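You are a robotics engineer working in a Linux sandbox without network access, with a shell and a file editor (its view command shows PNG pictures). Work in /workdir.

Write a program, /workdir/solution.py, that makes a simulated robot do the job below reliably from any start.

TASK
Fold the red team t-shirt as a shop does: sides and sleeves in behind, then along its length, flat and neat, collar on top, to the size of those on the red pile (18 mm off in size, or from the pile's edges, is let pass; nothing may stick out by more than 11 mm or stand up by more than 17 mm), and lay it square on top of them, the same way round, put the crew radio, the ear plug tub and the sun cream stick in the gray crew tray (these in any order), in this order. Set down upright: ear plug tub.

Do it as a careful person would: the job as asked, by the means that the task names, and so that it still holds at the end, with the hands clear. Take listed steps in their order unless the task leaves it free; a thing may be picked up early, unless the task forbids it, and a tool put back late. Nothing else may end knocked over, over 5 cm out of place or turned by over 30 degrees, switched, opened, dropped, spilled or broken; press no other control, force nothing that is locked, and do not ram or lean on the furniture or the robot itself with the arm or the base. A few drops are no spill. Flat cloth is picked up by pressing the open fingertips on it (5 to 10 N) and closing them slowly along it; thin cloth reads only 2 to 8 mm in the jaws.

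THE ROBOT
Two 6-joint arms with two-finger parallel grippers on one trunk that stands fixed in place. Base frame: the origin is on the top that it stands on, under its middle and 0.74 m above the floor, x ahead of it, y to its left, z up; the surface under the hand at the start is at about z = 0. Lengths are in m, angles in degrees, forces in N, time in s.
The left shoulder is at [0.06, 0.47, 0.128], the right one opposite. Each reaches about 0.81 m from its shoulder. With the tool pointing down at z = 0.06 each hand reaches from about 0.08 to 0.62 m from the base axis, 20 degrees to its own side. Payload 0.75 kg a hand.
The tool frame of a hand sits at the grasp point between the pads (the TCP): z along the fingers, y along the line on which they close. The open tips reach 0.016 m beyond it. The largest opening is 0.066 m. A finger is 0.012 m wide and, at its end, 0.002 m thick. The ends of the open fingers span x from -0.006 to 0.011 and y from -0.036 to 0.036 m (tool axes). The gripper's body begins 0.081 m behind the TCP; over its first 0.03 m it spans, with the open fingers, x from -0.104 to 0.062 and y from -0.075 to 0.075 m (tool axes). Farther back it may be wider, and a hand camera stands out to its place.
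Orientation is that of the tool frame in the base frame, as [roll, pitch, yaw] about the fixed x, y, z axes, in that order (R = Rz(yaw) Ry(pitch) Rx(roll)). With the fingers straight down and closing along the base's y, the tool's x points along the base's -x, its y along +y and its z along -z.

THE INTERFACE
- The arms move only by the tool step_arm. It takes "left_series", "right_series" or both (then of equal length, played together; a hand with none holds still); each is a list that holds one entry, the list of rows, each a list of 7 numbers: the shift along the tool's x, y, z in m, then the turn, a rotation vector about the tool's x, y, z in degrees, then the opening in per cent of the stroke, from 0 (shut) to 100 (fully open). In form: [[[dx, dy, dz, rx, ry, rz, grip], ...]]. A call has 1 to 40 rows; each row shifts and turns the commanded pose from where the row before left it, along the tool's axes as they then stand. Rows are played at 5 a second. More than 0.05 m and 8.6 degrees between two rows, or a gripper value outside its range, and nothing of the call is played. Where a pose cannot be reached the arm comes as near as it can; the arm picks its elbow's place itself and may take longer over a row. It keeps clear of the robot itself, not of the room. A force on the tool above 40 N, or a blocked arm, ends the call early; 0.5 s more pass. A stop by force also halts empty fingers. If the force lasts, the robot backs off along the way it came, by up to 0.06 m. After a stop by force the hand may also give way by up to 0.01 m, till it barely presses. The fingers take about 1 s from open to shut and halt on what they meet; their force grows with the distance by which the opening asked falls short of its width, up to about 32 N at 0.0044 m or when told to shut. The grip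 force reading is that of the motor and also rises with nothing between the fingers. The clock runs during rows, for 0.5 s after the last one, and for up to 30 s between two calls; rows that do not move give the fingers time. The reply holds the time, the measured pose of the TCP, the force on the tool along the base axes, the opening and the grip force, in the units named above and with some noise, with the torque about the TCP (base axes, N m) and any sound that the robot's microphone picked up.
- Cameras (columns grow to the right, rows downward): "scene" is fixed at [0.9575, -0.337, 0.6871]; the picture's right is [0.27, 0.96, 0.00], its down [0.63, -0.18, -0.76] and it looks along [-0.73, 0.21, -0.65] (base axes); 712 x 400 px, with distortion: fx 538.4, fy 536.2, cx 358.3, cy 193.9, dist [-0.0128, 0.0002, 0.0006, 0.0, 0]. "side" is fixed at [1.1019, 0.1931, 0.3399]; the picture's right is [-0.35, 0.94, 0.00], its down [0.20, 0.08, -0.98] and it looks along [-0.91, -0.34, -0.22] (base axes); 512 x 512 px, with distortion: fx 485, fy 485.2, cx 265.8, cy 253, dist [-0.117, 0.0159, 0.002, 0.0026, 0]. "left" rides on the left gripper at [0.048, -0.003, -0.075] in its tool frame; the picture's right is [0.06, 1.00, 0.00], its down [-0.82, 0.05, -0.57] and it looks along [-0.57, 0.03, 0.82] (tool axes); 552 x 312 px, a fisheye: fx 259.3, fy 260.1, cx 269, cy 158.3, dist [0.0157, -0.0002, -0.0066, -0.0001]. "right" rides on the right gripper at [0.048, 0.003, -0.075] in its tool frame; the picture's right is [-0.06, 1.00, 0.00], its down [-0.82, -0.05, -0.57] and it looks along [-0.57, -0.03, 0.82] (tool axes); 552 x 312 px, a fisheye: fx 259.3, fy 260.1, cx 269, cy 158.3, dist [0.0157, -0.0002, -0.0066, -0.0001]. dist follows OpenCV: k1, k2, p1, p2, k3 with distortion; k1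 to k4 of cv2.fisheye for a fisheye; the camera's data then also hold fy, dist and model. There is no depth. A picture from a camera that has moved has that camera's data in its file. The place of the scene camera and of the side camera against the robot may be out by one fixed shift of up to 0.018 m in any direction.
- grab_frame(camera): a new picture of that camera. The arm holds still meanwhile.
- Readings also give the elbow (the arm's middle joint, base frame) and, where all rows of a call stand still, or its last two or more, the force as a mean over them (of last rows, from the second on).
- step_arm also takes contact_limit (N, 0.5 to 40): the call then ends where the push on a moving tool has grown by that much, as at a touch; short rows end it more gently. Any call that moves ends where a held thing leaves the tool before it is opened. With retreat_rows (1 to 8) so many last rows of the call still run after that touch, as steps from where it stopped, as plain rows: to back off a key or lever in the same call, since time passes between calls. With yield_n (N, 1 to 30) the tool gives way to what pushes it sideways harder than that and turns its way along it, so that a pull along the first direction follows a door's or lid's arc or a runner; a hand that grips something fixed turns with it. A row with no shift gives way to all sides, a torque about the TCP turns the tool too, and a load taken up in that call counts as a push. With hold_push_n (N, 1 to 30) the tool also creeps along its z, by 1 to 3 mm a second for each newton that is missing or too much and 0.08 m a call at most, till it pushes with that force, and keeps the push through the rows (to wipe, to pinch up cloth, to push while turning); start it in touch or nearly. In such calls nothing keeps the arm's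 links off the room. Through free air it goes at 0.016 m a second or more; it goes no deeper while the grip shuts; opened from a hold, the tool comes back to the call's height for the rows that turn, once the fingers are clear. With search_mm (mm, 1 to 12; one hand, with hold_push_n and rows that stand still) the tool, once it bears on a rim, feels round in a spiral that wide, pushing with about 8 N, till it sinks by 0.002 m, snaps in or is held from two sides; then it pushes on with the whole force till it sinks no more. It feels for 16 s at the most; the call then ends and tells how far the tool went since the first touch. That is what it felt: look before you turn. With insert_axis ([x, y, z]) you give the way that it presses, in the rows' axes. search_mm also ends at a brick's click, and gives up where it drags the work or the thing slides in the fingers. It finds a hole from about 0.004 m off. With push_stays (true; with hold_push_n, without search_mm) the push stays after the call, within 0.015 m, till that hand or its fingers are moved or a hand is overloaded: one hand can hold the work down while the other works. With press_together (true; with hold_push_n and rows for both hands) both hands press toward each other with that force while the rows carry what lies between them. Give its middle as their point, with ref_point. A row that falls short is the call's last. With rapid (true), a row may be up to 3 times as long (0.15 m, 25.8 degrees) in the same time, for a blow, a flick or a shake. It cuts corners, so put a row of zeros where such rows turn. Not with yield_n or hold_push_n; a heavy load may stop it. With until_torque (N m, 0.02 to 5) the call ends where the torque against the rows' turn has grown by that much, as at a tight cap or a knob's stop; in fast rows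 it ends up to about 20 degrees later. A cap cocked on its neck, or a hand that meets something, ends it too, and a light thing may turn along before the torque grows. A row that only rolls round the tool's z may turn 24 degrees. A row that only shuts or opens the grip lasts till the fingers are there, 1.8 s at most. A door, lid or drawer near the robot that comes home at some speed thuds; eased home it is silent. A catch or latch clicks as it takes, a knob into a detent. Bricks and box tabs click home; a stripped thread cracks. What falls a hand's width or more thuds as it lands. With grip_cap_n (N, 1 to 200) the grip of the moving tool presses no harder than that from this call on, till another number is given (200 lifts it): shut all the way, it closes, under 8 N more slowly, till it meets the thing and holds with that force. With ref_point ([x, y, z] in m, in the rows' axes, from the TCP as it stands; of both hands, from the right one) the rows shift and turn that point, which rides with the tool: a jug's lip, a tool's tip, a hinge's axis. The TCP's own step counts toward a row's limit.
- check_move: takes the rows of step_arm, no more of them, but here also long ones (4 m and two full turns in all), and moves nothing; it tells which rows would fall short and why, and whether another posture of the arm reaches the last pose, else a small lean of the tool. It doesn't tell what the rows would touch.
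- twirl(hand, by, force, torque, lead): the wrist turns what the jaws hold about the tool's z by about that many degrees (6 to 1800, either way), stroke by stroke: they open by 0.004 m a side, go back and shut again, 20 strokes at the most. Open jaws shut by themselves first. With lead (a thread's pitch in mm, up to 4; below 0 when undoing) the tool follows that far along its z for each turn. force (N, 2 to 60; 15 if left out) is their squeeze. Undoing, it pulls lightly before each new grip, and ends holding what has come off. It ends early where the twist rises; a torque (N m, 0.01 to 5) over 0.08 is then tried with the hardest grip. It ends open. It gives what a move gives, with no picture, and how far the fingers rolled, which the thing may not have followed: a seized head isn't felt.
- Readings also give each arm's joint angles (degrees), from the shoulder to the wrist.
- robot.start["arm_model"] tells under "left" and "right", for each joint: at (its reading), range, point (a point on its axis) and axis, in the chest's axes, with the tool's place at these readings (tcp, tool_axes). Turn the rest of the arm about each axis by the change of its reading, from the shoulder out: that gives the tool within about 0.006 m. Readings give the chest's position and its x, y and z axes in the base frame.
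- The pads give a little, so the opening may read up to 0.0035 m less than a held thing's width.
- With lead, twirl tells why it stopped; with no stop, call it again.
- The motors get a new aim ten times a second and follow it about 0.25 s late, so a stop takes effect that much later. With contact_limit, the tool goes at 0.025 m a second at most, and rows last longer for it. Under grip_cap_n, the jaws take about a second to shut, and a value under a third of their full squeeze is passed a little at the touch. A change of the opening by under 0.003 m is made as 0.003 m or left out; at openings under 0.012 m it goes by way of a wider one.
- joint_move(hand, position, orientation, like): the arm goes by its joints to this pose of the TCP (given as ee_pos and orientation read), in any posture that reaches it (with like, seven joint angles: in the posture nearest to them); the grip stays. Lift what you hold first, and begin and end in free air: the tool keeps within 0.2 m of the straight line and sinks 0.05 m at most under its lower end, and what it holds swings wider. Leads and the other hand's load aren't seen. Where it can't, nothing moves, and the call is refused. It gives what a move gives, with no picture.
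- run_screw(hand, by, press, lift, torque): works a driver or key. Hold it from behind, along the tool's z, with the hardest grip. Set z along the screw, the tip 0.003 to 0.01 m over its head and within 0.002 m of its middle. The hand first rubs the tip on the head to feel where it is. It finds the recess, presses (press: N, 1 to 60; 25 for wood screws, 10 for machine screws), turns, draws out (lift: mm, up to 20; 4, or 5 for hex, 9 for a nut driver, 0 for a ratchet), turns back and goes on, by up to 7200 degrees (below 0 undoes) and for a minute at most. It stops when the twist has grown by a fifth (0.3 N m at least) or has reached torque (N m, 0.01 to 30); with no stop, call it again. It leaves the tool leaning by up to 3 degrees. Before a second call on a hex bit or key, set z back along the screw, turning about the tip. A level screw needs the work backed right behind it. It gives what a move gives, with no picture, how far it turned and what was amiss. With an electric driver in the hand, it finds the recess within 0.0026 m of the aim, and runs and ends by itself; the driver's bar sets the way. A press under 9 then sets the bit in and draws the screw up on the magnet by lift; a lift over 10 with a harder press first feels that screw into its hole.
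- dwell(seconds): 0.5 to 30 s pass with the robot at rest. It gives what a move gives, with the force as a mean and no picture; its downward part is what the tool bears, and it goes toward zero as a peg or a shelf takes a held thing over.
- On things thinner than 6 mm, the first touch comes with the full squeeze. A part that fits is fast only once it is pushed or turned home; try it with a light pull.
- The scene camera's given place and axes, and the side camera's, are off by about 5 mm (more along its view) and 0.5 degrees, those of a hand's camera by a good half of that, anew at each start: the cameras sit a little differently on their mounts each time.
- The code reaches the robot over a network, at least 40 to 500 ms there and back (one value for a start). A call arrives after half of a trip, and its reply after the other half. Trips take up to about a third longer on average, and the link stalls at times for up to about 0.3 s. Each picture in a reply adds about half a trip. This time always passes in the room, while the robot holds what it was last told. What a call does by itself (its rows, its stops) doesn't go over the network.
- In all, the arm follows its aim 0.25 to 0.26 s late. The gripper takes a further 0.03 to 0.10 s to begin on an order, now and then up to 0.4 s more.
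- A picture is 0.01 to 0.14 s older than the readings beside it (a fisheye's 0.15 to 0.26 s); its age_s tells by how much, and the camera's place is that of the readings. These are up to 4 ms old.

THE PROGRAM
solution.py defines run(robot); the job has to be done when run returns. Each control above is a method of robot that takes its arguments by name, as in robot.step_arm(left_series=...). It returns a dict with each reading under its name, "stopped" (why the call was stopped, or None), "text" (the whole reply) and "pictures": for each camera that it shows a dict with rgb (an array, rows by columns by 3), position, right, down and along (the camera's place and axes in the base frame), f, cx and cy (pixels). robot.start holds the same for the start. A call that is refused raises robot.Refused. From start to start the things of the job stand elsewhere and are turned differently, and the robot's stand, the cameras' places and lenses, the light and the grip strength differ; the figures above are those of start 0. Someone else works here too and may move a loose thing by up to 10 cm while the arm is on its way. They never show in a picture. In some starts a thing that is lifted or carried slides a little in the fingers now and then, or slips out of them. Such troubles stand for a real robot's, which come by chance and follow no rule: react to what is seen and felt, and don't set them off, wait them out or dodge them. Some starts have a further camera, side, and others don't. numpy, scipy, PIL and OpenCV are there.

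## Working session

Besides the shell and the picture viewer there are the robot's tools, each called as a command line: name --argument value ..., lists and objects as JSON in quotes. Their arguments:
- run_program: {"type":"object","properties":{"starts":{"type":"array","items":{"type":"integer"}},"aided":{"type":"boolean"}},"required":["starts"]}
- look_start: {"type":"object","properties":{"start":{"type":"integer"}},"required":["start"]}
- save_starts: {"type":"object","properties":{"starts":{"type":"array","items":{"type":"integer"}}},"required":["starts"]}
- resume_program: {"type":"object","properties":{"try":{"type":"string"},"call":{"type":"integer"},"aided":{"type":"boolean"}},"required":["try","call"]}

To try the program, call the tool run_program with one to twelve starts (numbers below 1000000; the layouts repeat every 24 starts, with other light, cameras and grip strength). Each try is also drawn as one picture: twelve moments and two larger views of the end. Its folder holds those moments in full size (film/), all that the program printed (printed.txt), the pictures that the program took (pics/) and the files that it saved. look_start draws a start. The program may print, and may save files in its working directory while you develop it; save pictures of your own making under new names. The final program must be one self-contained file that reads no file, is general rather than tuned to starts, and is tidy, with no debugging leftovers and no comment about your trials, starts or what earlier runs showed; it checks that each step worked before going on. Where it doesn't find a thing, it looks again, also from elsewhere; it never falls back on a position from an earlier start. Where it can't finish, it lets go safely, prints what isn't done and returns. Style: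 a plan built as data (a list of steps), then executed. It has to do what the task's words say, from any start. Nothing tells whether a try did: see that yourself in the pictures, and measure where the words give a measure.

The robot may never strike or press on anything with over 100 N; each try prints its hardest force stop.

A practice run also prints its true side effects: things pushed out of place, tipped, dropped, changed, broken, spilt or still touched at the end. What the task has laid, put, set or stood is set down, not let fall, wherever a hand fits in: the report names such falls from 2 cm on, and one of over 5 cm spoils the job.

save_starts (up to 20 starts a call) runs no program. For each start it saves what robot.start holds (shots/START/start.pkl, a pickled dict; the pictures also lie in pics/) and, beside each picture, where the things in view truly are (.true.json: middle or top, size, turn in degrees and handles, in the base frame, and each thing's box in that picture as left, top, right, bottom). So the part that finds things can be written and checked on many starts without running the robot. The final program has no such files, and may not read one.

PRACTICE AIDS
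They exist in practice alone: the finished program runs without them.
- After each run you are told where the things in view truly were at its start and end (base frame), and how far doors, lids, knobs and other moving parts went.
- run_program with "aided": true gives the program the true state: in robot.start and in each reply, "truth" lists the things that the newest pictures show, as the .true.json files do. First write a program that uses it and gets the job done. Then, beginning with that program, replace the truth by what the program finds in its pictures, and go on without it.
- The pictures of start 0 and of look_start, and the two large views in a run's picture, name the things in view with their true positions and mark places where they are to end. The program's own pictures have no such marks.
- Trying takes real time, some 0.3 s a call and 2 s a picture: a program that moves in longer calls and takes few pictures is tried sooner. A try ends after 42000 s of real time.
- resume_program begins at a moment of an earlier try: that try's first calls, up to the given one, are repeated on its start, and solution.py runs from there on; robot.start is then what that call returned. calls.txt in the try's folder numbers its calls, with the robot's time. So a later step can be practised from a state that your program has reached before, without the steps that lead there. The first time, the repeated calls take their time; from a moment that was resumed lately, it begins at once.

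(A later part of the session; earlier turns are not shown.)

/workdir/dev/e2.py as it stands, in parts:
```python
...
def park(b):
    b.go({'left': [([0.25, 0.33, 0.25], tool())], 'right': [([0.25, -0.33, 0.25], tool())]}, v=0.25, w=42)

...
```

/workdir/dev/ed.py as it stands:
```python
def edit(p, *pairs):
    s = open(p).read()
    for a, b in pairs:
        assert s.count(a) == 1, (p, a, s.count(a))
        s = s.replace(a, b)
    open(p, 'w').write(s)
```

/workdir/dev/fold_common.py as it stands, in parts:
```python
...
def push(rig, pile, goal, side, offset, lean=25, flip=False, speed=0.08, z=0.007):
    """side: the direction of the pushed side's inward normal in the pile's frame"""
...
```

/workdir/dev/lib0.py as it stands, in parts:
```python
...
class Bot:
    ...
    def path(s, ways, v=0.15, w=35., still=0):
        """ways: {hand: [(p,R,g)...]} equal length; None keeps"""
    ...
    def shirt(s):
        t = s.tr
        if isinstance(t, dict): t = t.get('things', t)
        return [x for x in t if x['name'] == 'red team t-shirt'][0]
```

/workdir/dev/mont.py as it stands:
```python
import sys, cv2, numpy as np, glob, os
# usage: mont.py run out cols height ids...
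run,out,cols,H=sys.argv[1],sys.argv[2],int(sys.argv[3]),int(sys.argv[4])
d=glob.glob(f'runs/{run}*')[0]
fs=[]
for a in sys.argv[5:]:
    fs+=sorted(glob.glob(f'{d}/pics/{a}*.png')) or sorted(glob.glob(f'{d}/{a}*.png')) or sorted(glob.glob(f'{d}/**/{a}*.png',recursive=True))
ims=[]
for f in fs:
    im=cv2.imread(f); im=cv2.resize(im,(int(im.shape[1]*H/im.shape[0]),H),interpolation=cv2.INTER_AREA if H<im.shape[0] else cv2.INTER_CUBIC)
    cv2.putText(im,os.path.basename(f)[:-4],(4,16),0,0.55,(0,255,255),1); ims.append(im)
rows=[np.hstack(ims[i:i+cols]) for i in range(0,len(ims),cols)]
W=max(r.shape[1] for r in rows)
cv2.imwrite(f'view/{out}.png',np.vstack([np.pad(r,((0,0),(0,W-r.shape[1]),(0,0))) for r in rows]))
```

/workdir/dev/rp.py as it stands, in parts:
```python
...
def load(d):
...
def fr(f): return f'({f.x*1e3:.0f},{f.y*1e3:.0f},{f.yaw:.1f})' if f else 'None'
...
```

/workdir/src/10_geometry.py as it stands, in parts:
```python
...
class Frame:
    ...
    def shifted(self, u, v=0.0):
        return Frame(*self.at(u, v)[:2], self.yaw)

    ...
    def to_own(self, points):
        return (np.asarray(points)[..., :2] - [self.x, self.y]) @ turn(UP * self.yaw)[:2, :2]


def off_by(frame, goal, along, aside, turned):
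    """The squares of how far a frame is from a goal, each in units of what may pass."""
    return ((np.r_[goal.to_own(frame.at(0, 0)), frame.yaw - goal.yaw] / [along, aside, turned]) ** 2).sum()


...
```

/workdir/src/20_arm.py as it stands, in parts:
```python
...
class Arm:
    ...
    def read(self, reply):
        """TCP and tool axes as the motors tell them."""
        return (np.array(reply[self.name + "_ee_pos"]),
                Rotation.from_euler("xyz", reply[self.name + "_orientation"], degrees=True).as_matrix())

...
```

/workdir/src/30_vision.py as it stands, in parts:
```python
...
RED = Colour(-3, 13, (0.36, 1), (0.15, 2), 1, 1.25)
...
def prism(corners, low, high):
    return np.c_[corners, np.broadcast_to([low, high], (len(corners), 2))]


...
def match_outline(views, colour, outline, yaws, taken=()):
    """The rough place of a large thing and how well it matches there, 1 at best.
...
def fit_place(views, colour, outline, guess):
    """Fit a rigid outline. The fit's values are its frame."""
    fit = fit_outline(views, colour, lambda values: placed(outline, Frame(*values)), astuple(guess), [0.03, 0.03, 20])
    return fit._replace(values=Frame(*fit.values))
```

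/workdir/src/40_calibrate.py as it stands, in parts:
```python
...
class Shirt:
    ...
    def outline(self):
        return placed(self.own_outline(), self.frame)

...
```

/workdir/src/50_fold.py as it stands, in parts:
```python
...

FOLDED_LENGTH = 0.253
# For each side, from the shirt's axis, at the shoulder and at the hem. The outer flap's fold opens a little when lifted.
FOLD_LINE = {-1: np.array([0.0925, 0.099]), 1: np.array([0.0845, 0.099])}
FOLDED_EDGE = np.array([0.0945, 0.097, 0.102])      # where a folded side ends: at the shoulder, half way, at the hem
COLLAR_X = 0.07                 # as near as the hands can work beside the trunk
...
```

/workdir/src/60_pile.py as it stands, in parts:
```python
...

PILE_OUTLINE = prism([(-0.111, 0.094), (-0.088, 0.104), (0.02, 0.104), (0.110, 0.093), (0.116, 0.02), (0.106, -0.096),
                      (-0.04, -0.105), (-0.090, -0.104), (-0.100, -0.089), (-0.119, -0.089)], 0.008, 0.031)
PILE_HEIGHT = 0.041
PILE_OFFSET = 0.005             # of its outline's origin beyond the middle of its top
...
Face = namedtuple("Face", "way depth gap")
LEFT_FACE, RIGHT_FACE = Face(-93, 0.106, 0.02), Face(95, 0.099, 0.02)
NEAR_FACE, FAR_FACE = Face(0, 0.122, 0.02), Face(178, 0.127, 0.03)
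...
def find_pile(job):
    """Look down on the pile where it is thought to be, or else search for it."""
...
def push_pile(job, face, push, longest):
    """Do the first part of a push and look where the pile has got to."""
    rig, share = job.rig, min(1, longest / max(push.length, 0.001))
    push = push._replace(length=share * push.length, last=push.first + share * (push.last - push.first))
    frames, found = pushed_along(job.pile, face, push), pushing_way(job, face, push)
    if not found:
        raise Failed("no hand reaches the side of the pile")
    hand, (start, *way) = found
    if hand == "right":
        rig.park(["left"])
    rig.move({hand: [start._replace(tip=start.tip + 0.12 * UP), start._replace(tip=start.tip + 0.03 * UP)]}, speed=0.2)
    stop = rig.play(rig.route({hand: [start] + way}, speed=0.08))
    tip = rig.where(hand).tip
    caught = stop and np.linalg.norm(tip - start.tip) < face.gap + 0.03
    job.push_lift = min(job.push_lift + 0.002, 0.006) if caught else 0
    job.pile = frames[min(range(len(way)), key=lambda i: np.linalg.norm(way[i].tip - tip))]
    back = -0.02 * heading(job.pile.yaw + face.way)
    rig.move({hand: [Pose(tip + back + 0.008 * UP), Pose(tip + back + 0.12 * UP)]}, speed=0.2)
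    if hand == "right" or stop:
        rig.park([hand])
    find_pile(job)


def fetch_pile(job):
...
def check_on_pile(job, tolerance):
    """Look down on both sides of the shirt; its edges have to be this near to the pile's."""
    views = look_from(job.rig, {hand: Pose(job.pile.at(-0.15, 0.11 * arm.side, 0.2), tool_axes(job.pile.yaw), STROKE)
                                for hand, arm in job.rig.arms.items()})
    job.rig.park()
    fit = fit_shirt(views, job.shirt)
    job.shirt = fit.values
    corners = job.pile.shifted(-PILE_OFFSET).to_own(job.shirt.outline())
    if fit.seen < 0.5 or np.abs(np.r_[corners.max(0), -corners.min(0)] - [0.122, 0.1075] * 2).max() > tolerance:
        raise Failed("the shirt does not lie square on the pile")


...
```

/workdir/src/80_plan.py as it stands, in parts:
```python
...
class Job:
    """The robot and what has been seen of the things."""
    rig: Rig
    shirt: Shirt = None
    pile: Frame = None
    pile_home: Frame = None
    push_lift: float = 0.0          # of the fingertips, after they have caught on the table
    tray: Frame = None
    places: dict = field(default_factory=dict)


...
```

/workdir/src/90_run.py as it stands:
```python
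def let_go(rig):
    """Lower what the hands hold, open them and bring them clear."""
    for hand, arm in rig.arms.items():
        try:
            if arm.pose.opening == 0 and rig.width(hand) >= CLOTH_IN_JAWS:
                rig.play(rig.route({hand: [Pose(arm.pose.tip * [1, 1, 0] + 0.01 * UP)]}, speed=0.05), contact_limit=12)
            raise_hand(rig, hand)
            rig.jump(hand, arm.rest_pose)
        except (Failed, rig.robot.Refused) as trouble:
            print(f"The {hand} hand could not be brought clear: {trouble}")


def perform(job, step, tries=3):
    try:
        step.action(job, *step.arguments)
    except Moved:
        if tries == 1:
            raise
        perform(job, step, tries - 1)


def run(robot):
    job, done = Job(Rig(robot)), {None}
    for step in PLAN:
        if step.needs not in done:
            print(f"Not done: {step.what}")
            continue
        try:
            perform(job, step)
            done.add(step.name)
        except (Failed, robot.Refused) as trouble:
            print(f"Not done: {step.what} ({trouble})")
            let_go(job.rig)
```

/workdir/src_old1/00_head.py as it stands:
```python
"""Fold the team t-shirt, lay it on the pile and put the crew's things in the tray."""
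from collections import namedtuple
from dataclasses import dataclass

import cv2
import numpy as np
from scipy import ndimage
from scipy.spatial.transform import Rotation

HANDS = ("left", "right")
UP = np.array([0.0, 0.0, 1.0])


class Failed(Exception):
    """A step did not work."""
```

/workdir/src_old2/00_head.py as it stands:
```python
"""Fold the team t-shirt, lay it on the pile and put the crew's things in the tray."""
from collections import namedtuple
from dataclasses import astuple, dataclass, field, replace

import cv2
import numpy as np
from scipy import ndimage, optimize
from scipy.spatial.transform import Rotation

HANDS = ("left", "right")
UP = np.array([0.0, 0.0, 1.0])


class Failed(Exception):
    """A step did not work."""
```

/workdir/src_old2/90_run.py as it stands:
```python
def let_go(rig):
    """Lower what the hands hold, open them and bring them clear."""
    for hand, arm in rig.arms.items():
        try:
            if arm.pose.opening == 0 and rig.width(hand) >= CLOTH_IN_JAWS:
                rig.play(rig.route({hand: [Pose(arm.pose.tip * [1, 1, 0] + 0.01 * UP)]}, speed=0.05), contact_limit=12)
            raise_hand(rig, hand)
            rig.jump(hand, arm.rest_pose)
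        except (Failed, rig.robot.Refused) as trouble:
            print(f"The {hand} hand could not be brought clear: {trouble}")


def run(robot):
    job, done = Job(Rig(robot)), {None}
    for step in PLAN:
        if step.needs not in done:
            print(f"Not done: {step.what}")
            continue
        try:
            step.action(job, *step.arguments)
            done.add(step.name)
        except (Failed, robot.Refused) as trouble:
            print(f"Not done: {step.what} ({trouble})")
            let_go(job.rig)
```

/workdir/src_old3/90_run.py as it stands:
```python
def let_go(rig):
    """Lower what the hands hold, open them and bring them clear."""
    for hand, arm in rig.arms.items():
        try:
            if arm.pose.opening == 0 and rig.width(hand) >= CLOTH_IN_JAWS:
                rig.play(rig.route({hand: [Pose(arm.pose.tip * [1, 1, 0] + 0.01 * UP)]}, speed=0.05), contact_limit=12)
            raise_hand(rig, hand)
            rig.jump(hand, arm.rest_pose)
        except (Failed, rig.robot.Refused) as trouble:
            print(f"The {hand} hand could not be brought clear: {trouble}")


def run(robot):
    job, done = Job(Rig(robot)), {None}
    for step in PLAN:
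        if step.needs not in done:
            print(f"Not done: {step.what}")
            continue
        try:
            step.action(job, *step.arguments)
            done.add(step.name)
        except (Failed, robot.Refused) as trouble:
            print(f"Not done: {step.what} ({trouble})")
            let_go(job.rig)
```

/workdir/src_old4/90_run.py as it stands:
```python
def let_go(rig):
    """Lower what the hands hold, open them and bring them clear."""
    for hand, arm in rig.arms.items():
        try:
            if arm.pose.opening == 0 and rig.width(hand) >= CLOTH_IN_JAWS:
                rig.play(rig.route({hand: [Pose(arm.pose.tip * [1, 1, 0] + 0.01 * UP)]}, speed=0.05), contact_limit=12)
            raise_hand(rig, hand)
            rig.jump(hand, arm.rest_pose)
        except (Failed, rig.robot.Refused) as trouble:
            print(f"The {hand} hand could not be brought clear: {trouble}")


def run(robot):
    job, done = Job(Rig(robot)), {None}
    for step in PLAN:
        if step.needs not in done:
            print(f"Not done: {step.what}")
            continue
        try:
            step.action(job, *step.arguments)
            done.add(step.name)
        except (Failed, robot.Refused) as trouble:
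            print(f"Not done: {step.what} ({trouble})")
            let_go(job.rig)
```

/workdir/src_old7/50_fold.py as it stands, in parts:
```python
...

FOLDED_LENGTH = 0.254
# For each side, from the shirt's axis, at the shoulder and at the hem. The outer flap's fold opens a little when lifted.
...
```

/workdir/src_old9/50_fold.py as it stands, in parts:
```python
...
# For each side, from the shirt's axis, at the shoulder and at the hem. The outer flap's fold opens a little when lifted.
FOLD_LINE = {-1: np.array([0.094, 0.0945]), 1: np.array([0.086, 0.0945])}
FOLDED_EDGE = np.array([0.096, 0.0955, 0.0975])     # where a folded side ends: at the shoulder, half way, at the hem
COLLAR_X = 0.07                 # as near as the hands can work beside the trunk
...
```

View /workdir/view/a.png

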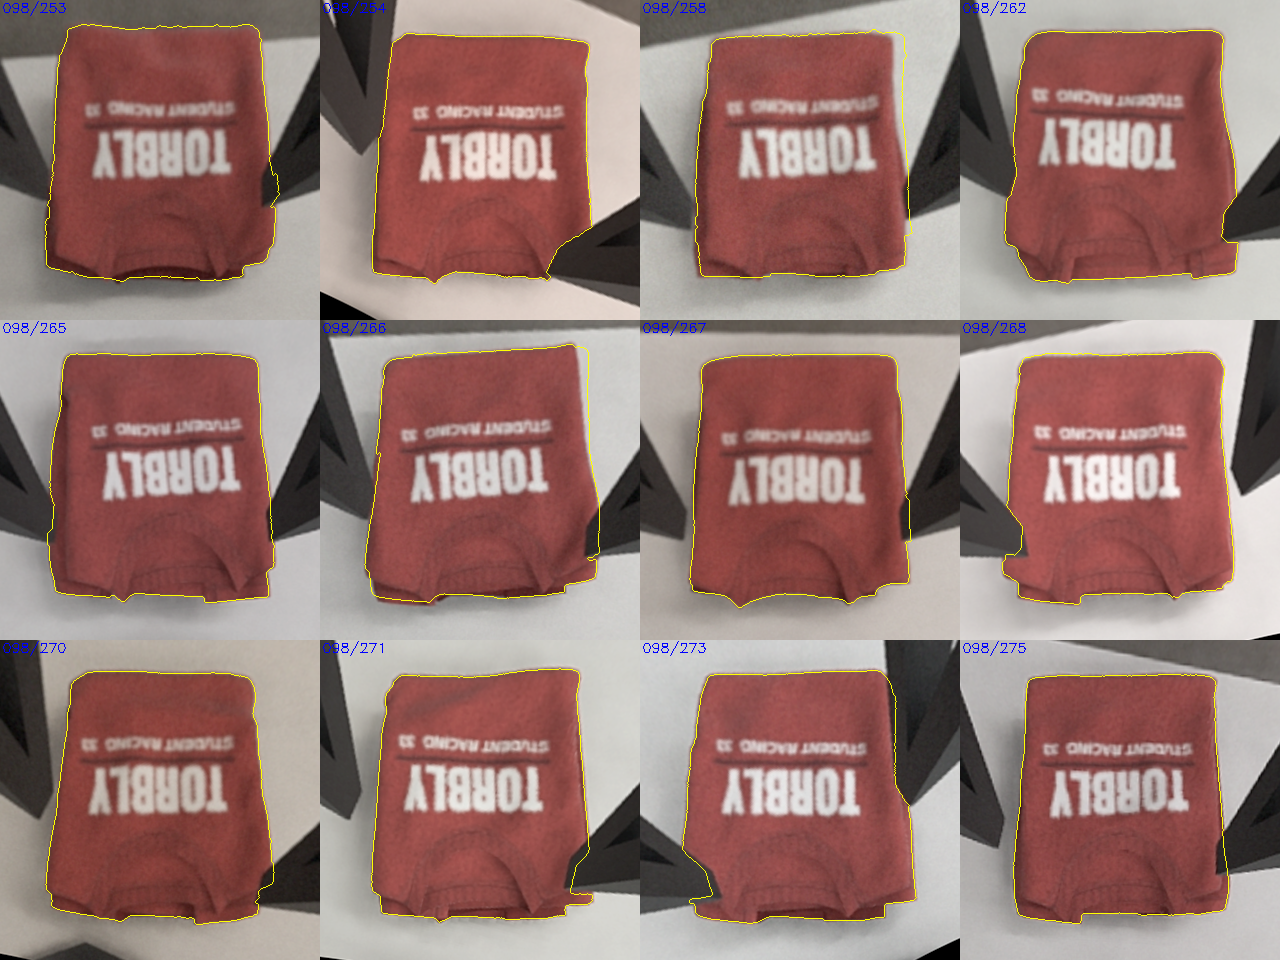

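```bash
cd /workdir && python3 - <<'E'
import sys; sys.path.insert(0,'dev')
from ed import edit
edit('src/50_fold.py',
 ("{-1: np.array([0.0925, 0.099]), 1: np.array([0.0845, 0.099])}","{-1: np.array([0.094, 0.0945]), 1: np.array([0.086, 0.0945])}"),
 ("np.array([0.0945, 0.097, 0.102])      #","np.array([0.096, 0.0955, 0.0975])     #"))
E
cat > dev/dr.py <<'E'
import glob,re,json,sys,numpy as np
for run in sys.argv[1:]:
  rows=[]
  for d in sorted(glob.glob(f'/workdir/runs/{run}*')):
    try: L=open(d+'/log.txt').read()
    except: continue
    o=[]
    for st in ('left','length','lay'):
        m=re.search(r'== '+st+r' .*?(?=\n== )',L,re.S)
        t=m and re.search(r'TRUE shirt corners (.*) own (.*) neck (.*) top',m[0])
        if not t: break
        c,own,n=(np.array(json.loads(x)) for x in t.groups()); o.append(own[2:,0]-n[0])
    if len(o)<3: continue
    c=c[np.argsort(c[:,0])]; w=re.findall(r'w(\d+\.\d)',''.join(l for l in m[0].split('\n') if 'work_cloth' in l))[-2:]
    rows.append([*np.concatenate(o),abs(c[0,1]-c[1,1]),abs(c[2,1]-c[3,1])])
    if run in('075','086'): print('  ',d[-3:],int(d[-3:])%2,rows[-1][4:],w)
  print(run,len(rows),'sleeve u after left/length/lay; near,far width',np.round(np.median(rows,0)))
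E
python3 dev/dr.py 055 056 065 068 069 070 071 072 074 075 076 086 | sed 's/np.int64(\([-0-9]*\))/\1/g'; cat dev/x_lay3.py | head -30; cat dev/x_lay4.py | head -30; grep -n "LAYING_STROKE =" -A3 src_old[5678]/60_pile.py | cut -c1-200
```

```text
055 1 sleeve u after left/length/lay; near,far width [ 77.  87.  78.  84.  73.  69. 215. 198.]
056 2 sleeve u after left/length/lay; near,far width [ 74.  86.  75.  94.  64.  76. 226. 210.]
065 3 sleeve u after left/length/lay; near,far width [ 77.  82.  78.  87.  60.  72. 217. 200.]
068 5 sleeve u after left/length/lay; near,far width [ 72.  83.  79.  91.  63.  76. 222. 197.]
069 12 sleeve u after left/length/lay; near,far width [ 76.  94.  77.  97.  64.  82. 210. 192.]
070 12 sleeve u after left/length/lay; near,far width [ 78.  94.  78.  96.  64.  82. 214. 192.]
071 12 sleeve u after left/length/lay; near,far width [ 76.  90.  77.  94.  62.  80. 218. 193.]
072 12 sleeve u after left/length/lay; near,far width [ 77.  90.  79.  93.  55.  74. 214. 195.]
074 12 sleeve u after left/length/lay; near,far width [ 78.  88.  80.  92.  57.  63. 220. 192.]
   168 0 [44, 72, 220, 196] ['5.7', '5.5']
   169 1 [54, 82, 215, 192] ['3.9', '3.1']
   170 0 [55, 80, 202, 172] ['4.4', '6.1']
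   171 1 [49, 56, 223, 193] ['4.6', '5.3']
   172 0 [71, 64, 202, 191] ['4.0', '5.8']
   173 1 [64, 77, 222, 173] ['4.9', '5.8']
   174 0 [54, 69, 207, 189] ['5.5', '5.8']
   175 1 [42, 52, 213, 178] ['3.1', '6.2']
   176 0 [57, 85, 201, 186] ['4.4', '6.0']
   177 1 [68, 74, 218, 184] ['4.8', '5.5']
   178 0 [73, 85, 200, 181] ['39.5', '33.1']
   179 1 [59, 62, 194, 190] ['3.0', '4.7']
075 12 sleeve u after left/length/lay; near,far width [ 82.  88.  82.  90.  56.  73. 210. 188.]
076 12 sleeve u after left/length/lay; near,far width [ 82.  88.  84.  92.  64.  72. 216. 190.]
   204 0 [61, 70, 209, 189] ['6.3', '6.7']
   205 1 [39, 64, 212, 186] ['6.1', '6.1']
   206 0 [58, 59, 196, 176] ['6.5', '6.2']
   207 1 [37, 77, 222, 194] ['6.7', '5.1']
   208 0 [73, 89, 212, 183] ['6.5', '6.3']
   209 1 [74, 70, 215, 179] ['6.4', '4.3']
   210 0 [53, 56, 198, 166] ['3.8', '6.5']
   211 1 [73, 56, 218, 182] ['6.1', '5.8']
   212 0 [58, 62, 207, 176] ['4.1', '4.4']
   213 1 [45, 70, 224, 180] ['4.0', '4.8']
   214 0 [86, 85, 209, 178] ['6.1', '6.1']
   215 1 [58, 68, 212, 186] ['5.3', '5.0']
086 12 sleeve u after left/length/lay; near,far width [ 84.  88.  84.  88.  58.  69. 212. 181.]
RADIO_AT = {0: [0.506, -0.208], 1: [0.417, -0.208], 2: [0.384, -0.236], 3: [0.499, -0.222], 4: [0.504, -0.226], 5: [0.503, -0.244], 6: [0.505, -0.224], 7: [0.572, -0.248], 8: [0.502, -0.259], 9: [0.572, -0.193], 10: [0.517, -0.218], 11: [0.523, -0.219], 12: [0.506, -0.24], 13: [0.547, -0.202], 14: [0.389, -0.239], 15: [0.566, -0.198], 16: [0.372, -0.196], 17: [0.422, -0.208], 18: [0.463, -0.238], 19: [0.562, -0.198], 20: [0.508, -0.21], 21: [0.514, -0.242], 22: [0.521, -0.218], 23: [0.563, -0.211]}
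def layout(robot):
    c = next(t['centre'][:2] for t in robot.start['truth'] if t['name'] == 'crew radio')
    return min(RADIO_AT, key=lambda k: np.linalg.norm(np.subtract(RADIO_AT[k], c)))
def across2(rig, shirt, frame, along, z, inset, lean):
    return {hand: Pose(frame.at(along, arm.side * (shirt.edge(arm.side, FOLDED_LENGTH) - inset), z),
                       tool_axes(frame.yaw - 90 * arm.side, lean)) for hand, arm in rig.arms.items()}
def lay_variant(job):
    rig, pile = job.rig, job.pile
    k = layout(rig.robot) % len(VARIANTS); P('   VARIANT', k); o = dict(inset=0.02, lean=33, spread=0.002, back=0.014, opening=0.04, roll=0); o.update(VARIANTS[k])
    shirt = find_shirt(job, job.shirt)
    pinch(job, across2(rig, shirt, shirt.frame, shirt.length - o['back'], CLOTH_Z + 0.004, o['inset'], o['lean']), o['opening'])
    carry(rig, [across2(rig, shirt, pile, along, z, o['inset'] - o['spread'], o['lean']) for along, z in o.get('stroke', LAYING_STROKE)], speed=0.245, turn_speed=42)
    leave_fold(rig, heading(pile.yaw))
    job.shirt = on_pile(replace(shirt, edges=dict.fromkeys(shirt.edges, FOLDED_EDGE), skew=0), pile)
    try: check_on_pile(job)
    except Failed as e: P('   CHECK FAILED', e)
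PLAN[6] = PLAN[6]._replace(action=lay_variant)
RADIO_AT = {0: [0.506, -0.208], 1: [0.417, -0.208], 2: [0.384, -0.236], 3: [0.499, -0.222], 4: [0.504, -0.226], 5: [0.503, -0.244], 6: [0.505, -0.224], 7: [0.572, -0.248], 8: [0.502, -0.259], 9: [0.572, -0.193], 10: [0.517, -0.218], 11: [0.523, -0.219], 12: [0.506, -0.24], 13: [0.547, -0.202], 14: [0.389, -0.239], 15: [0.566, -0.198], 16: [0.372, -0.196], 17: [0.422, -0.208], 18: [0.463, -0.238], 19: [0.562, -0.198], 20: [0.508, -0.21], 21: [0.514, -0.242], 22: [0.521, -0.218], 23: [0.563, -0.211]}
def layout(robot):
    c = next(t['centre'][:2] for t in robot.start['truth'] if t['name'] == 'crew radio')
    return min(RADIO_AT, key=lambda k: np.linalg.norm(np.subtract(RADIO_AT[k], c)))
def lay_variant(job):
    rig, pile = job.rig, job.pile; g = globals()
    k = layout(rig.robot) % len(VARIANTS); P('   VARIANT', k); o = dict(spread=0.002); o.update(VARIANTS[k])
    shirt = find_shirt(job, job.shirt)
    room = shirt.frame.to_own(pile.at(-NEAR_FACE.depth, 0))[0]
    pinch(job, across(rig, shirt, shirt.frame, min(shirt.length - 0.014, room - 0.026), CLOTH_Z + 0.004), 0.04)
    rows = rig.route(in_turn([across(rig, shirt, pile, along / 1e3, z / 1e3, o['spread']) for along, z in o['stroke']]), speed=0.7, turn_speed=100)
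    g['ROW_SHIFT'], g['ROW_TURN'] = 0.149, 25
    stop = rig.play(rows, grip_cap_n=EASY_SQUEEZE, rapid=True); say(rig, 'work_cloth')
    g['ROW_SHIFT'], g['ROW_TURN'] = 0.049, 8.4
    if stop: work_cloth(rig, stop.rows_left, EASY_SQUEEZE)
    leave_fold(rig, heading(pile.yaw))
    job.shirt = on_pile(replace(shirt, edges=dict.fromkeys(shirt.edges, FOLDED_EDGE), skew=0), pile)
    try: check_on_pile(job, 0.018)
    except Failed as e: P('   CHECK FAILED', e)
PLAN[6] = PLAN[6]._replace(action=lay_variant)
src_old5/60_pile.py:158:LAYING_STROKE = [(-0.145, 0.06), (-0.125, 0.11), (-0.08, 0.13), (0.0, 0.14), (0.055, 0.145), (0.085, 0.11), (0.102, 0.06)]
src_old5/60_pile.py-159-
src_old5/60_pile.py-160-
src_old5/60_pile.py-161-def lay_on_pile(job):
--
src_old6/60_pile.py:169:LAYING_STROKE = [(-0.152, 0.035), (-0.146, 0.058), (-0.136, 0.083), (-0.124, 0.108), (-0.108, 0.13), (-0.092, 0.15),
src_old6/60_pile.py-170-                 (-0.076, 0.172), (-0.062, 0.212), (-0.048, 0.252), (-0.014, 0.242), (0.01, 0.209), (0.032, 0.184),
src_old6/60_pile.py-171-                 (0.053, 0.158), (0.071, 0.133), (0.085, 0.11), (0.095, 0.09), (0.102, 0.075), (0.106, 0.06)]
src_old6/60_pile.py-172-
--
src_old7/60_pile.py:169:LAYING_STROKE = [(-0.152, 0.035), (-0.146, 0.058), (-0.136, 0.083), (-0.124, 0.108), (-0.114, 0.132), (-0.104, 0.155),
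src_old7/60_pile.py-170-                 (-0.096, 0.176), (-0.087, 0.218), (-0.077, 0.261), (-0.05, 0.252), (-0.02, 0.228), (0.006, 0.203),
src_old7/60_pile.py-171-                 (0.029, 0.182), (0.051, 0.157), (0.069, 0.132), (0.082, 0.109), (0.092, 0.089), (0.099, 0.074), (0.103, 0.06)]
src_old7/60_pile.py-172-
--
src_old8/60_pile.py:169:LAYING_STROKE = [(-0.152, 0.035), (-0.146, 0.058), (-0.136, 0.083), (-0.124, 0.108), (-0.114, 0.132), (-0.104, 0.155),
src_old8/60_pile.py-170-                 (-0.096, 0.176), (-0.087, 0.218), (-0.077, 0.261), (-0.05, 0.252), (-0.02, 0.228), (0.006, 0.203),
src_old8/60_pile.py-171-                 (0.029, 0.182), (0.051, 0.157), (0.069, 0.132), (0.082, 0.109), (0.092, 0.089), (0.099, 0.074), (0.103, 0.06)]
src_old8/60_pile.py-172-
```

```bash
cd /workdir && python3 - <<'E'
import sys; sys.path.insert(0,'dev')
from ed import edit
edit('src/50_fold.py',("FOLDED_LENGTH = 0.253","FOLDED_LENGTH = 0.254"))
E
cat > dev/pq.py <<'E'
import sys; sys.path.insert(0,'/workdir/dev')
from rp import *
from multiprocessing import Pool
def one(d):
    rig,views=load(d); s=d[-3:]+': '; 
    pairs=[(a,b) for a,b in zip(views,views[1:]) if a.camera=='left' and b.camera=='right' and b.n==a.n+1]
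    used={v.n for p in pairs for v in p}; last=0; n=[0]
    for v in views[19:]:
        if v.n in used or v.camera=='scene':
            if n[-1]: n.append(0); s+='| '
        elif v.camera=='left':
            n[-1]+=1
            if FULL:
                q,sc=match_outline([v],RED,PILE_OUTLINE,range(-45,46,5),[np.array([[0,-.2,0],[.33,-.2,0],[.33,.16,0],[0,.16,0]])]); s+=fr(fit_place([v],RED,PILE_OUTLINE,q).values)
    return s+str(n) if FULL else d[-3:]+str(n[1:3])
FULL=len(sys.argv)>2
print(*Pool(4).map(one,sorted(glob.glob(f'/workdir/runs/{sys.argv[1]}*'))),sep='\n' if FULL else ' ')
E
export OMP_NUM_THREADS=1; python3 dev/pq.py 097; python3 dev/pq.py 098; python3 dev/pq.py '098_start2[56][42]' 1
```

```text
240[1, 8] 241[1, 7] 242[1, 6] 243[1, 7] 244[1, 7] 245[1, 7] 246[1, 7] 247[1, 8] 248[1, 8] 249[1, 7] 250[1, 7] 251[1, 7]
253[1, 5] 254[1, 7] 258[1, 7] 262[1, 7] 265[1, 7] 266[1, 7] 267[1, 7] 268[1, 7] 270[1, 7] 271[1, 1] 273[1, 7] 275[1, 7]
254: (362,421,17.1)(362,422,17.1)| (443,-31,-4.1)| (362,421,17.0)(404,313,12.9)(421,258,3.3)(500,258,-1.7)(504,152,-0.2)(495,29,-4.9)(488,-15,-5.1)| (494,163,-10.8)(466,185,-3.9)(465,203,-2.5)(464,253,5.3)(409,450,11.6)(378,437,12.5)(380,428,10.3)(381,427,10.4)(381,427,10.4)(381,427,10.4)(381,427,10.2)(381,427,10.4)(380,427,10.3)(381,427,10.1)(381,427,10.4)(381,427,10.2)[2, 1, 7, 16]
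262: (380,474,12.4)(380,474,12.5)| (441,13,-1.3)| (379,474,12.5)(417,369,14.2)(435,303,6.1)(476,299,3.6)(491,195,4.5)(491,71,-1.8)(488,26,-2.2)| (483,38,-1.1)(502,134,2.3)(500,156,4.0)(460,181,5.1)(462,395,10.5)(427,485,21.5)(381,497,-2.4)(384,488,-0.7)(384,487,-0.7)(384,486,-0.3)[2, 1, 7, 10]
```

```bash
cd /workdir && python3 - <<'E'
import sys; sys.path.insert(0,'dev')
from ed import edit
edit('src/60_pile.py',
 ("""prism([(-0.111, 0.094), (-0.088, 0.104), (0.02, 0.104), (0.110, 0.093), (0.116, 0.02), (0.106, -0.096),
                      (-0.04, -0.105), (-0.090, -0.104), (-0.100, -0.089), (-0.119, -0.089)]""",
  """prism([(-0.111, 0.092), (-0.088, 0.102), (0.02, 0.102), (0.110, 0.091), (0.116, 0.018), (0.106, -0.098),
                      (-0.04, -0.107), (-0.090, -0.106), (-0.100, -0.091), (-0.119, -0.091)]"""),
 ("Face(-93, 0.106, 0.02), Face(95, 0.099, 0.02)","Face(-93, 0.104, 0.02), Face(95, 0.101, 0.02)"),
 ("push._replace(length=share * push.length, last=","push._replace(length=share * push.length + job.push_extra, last="),
 ("""        rig.park([hand])
    find_pile(job)
""","""        rig.park([hand])
    fell_short = off_by(find_pile(job), frames[0], 0.002, 0.002, 1) < 1 and not stop
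    job.push_extra = min(job.push_extra + 0.006, 0.018) if fell_short else 0
"""),
 ('''    """Look down on both sides of the shirt; its edges have to be this near to the pile's."""
''','''    """Look down on both sides of the shirt; its edges have to be this near to the pile's.

    From these places both ends look nearer than they are, for the pile's foot shows and the fold is round.
    """
'''),
 ("job.pile.shifted(-PILE_OFFSET).to_own(job.shirt.outline())","job.pile.shifted(-PILE_OFFSET - 0.01).to_own(job.shirt.outline())"))
edit('src/80_plan.py',("after they have caught on the table\n","after they have caught on the table\n    push_extra: float = 0.0         # added to the next push, after one that did not move the pile\n"))
E
grep -n "def off_by" -A6 src/10_geometry.py; ls runs/097_start244/pics/*right.png | tail -24 | sed 's/.*\///' | tr '\n' ' '; tail -62 runs/097_start244/calls.txt | head -30 | tr '\n' ';'
```

```text
47:def off_by(frame, goal, along, aside, turned):
48-    """The squares of how far a frame is from a goal, each in units of what may pass."""
49-    return ((np.r_[goal.to_own(frame.at(0, 0)), frame.yaw - goal.yaw] / [along, aside, turned]) ** 2).sum()
50-
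51-
52-def side_distances(points, polygon):
53-    """The distance from each point to each side of a polygon."""
149_right.png 153_right.png 163_right.png 176_right.png 260_right.png 263_right.png 268_right.png 270_right.png 276_right.png 278_right.png 281_right.png 290_right.png 293_right.png 297_right.png 299_right.png 306_right.png 308_right.png 311_right.png 315_right.png 317_right.png 323_right.png 325_right.png 328_right.png 330_right.png 225 444.8 s step_arm;226 448.2 s step_arm;227 448.2 s grab_frame;228 449.4 s step_arm;229 449.5 s grab_frame;230 452.1 s step_arm;231 454.1 s step_arm;232 455.8 s step_arm;233 457.2 s step_arm;234 458.9 s step_arm;235 459.0 s grab_frame;236 460.6 s step_arm;237 460.7 s grab_frame;238 462.9 s step_arm;239 464.1 s step_arm;240 464.1 s grab_frame;241 465.4 s step_arm;242 467.3 s step_arm;243 472.5 s step_arm;244 474.0 s step_arm;245 475.6 s step_arm;246 477.3 s joint_move;247 478.6 s step_arm;248 478.7 s grab_frame;249 481.6 s step_arm;250 482.7 s step_arm;251 482.8 s grab_frame;252 484.0 s step_arm;253 485.9 s step_arm;254 488.9 s step_arm;
```

```bash
cd /workdir && python3 dev/mont.py 097_start244 a 3 240 278 281 290 293 297 299; sed -i 's/print(f"Not done/print(f"Not done/' src/90_run.py; python3 dev/dry.py 0 2 9 13 2>&1 | cut -c1-200
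```

```text
0 x0 0.077 y 0.10 pile(0.330,0.530,27) pkg(0.087,0.045); 
    fetch(0.33,0.53,27)(0.39,0.43,25)(0.43,0.32,7)(0.48,0.32,4)(0.48,0.20,2)(0.48,0.08,1)(0.47,0.05,0); 
    return(0.45,0.18,5)(0.44,0.21,6)(0.40,0.39,16)(0.33,0.53,27)
2 x0 0.077 y 0.00 pile(0.406,0.400,-1) pkg(0.087,0.000); 
    fetch(0.41,0.40,-1)(0.42,0.28,5)(0.48,0.28,4)(0.48,0.16,2)(0.48,0.04,1)(0.47,0.00,0); 
    return(0.44,0.17,6)(0.44,0.18,6)(0.43,0.21,7)(0.41,0.40,-1)
9 x0 0.127 y 0.10 pile(0.370,0.530,-18) pkg(0.080,0.045); 
    fetch(0.37,0.53,-18)(0.36,0.41,1)(0.38,0.30,5)(0.47,0.31,4)(0.47,0.19,2)(0.47,0.07,0)(0.47,0.05,0); 
    return(0.44,0.18,5)(0.44,0.19,5)(0.43,0.21,6)(0.38,0.39,0)(0.37,0.53,-17)
13 x0 0.127 y 0.05 pile(0.477,0.426,-3) pkg(0.080,0.045); 
    fetch(0.48,0.43,-3)(0.47,0.31,4)(0.47,0.19,2)(0.47,0.07,0)(0.47,0.05,0); 
    return(0.44,0.18,5)(0.44,0.19,5)(0.43,0.21,6)(0.46,0.40,-9)(0.47,0.43,-4)
```

View /workdir/view/a.png

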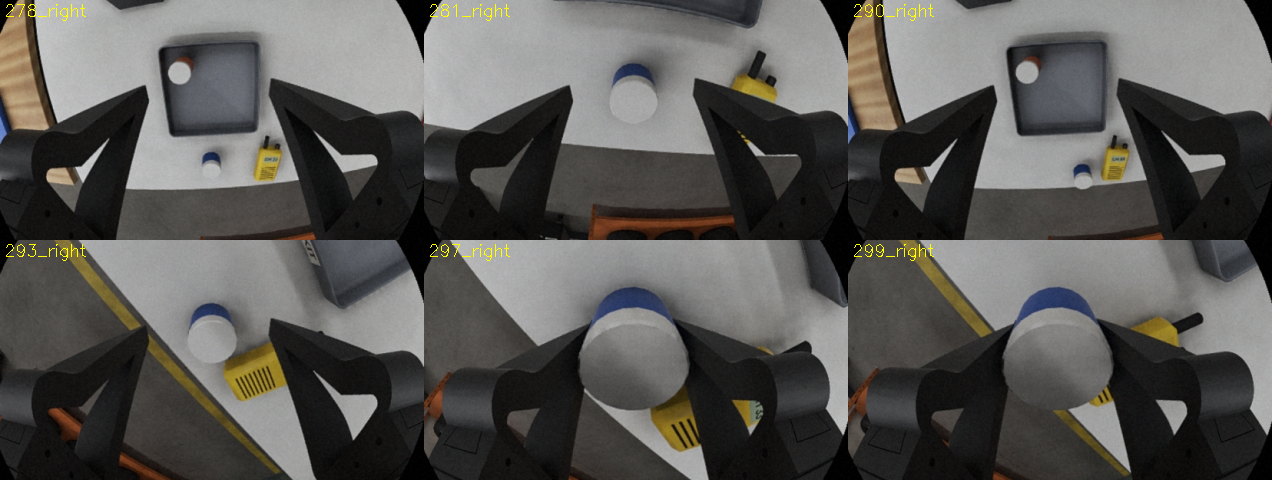

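```bash
cd /workdir && cat src/[0-9]*.py > solution.py && python3 -m py_compile solution.py && cp solution.py dev/final_099.py; diff dev/final_096.py solution.py | grep '^>' ; cat src/00_head.py; sed -n 1,14p src/50_fold.py
```

```text
> AXIS_Y = {-1: -0.016, 1: -0.005}                # after each side fold, so that both hands reach the next grips
> PILE_OUTLINE = prism([(-0.111, 0.092), (-0.088, 0.102), (0.02, 0.102), (0.110, 0.091), (0.116, 0.018), (0.106, -0.098),
>                       (-0.04, -0.107), (-0.090, -0.106), (-0.100, -0.091), (-0.119, -0.091)], 0.008, 0.031)
> LEFT_FACE, RIGHT_FACE = Face(-93, 0.104, 0.02), Face(95, 0.101, 0.02)
>     push = push._replace(length=share * push.length + job.push_extra, last=push.first + share * (push.last - push.first))
>     fell_short = off_by(find_pile(job), frames[0], 0.002, 0.002, 1) < 1 and not stop
>     job.push_extra = min(job.push_extra + 0.006, 0.018) if fell_short else 0
>     """Look down on both sides of the shirt; its edges have to be this near to the pile's.
> 
>     From these places both ends look nearer than they are, for the pile's foot shows and the fold is round.
>     """
>     corners = job.pile.shifted(-PILE_OFFSET - 0.01).to_own(job.shirt.outline())
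>     push_extra: float = 0.0         # added to the next push, after one that did not move the pile
"""Fold the team t-shirt, lay it on the pile and put the crew's things in the tray."""
import re
from collections import namedtuple
from dataclasses import astuple, dataclass, field, replace
from itertools import takewhile

import cv2
import numpy as np
from scipy import ndimage, optimize
from scipy.spatial.transform import Rotation

HANDS = ("left", "right")
UP = np.array([0.0, 0.0, 1.0])


class Failed(Exception):
    """A step did not work."""


class Blocked(Failed):
    """The robot ended a move early."""


class Moved(Failed):
    """A thing has been moved since it was last seen, so the step has to begin again."""


# ---------------------------------------------------------------- folding

FOLDED_LENGTH = 0.254
# For each side, from the shirt's axis, at the shoulder and at the hem. The outer flap's fold opens a little when lifted.
FOLD_LINE = {-1: np.array([0.094, 0.0945]), 1: np.array([0.086, 0.0945])}
FOLDED_EDGE = np.array([0.096, 0.0955, 0.0975])     # where a folded side ends: at the shoulder, half way, at the hem
COLLAR_X = 0.07                 # as near as the hands can work beside the trunk
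AXIS_Y = {-1: -0.016, 1: -0.005}                # after each side fold, so that both hands reach the next grips
LAYING_DRAG = np.array([0.025, 0.045])          # keeps the body taut, off the flap, while that is laid
CREEP = 0.016                   # how far a fold ends beyond the fingertips that laid it
UNROLLING = 0.33                # the share of a drag by which the other side's fold rolls open
CLOTH_IN_JAWS = 0.002
FULL_SQUEEZE, EASY_SQUEEZE = 200, 10
```

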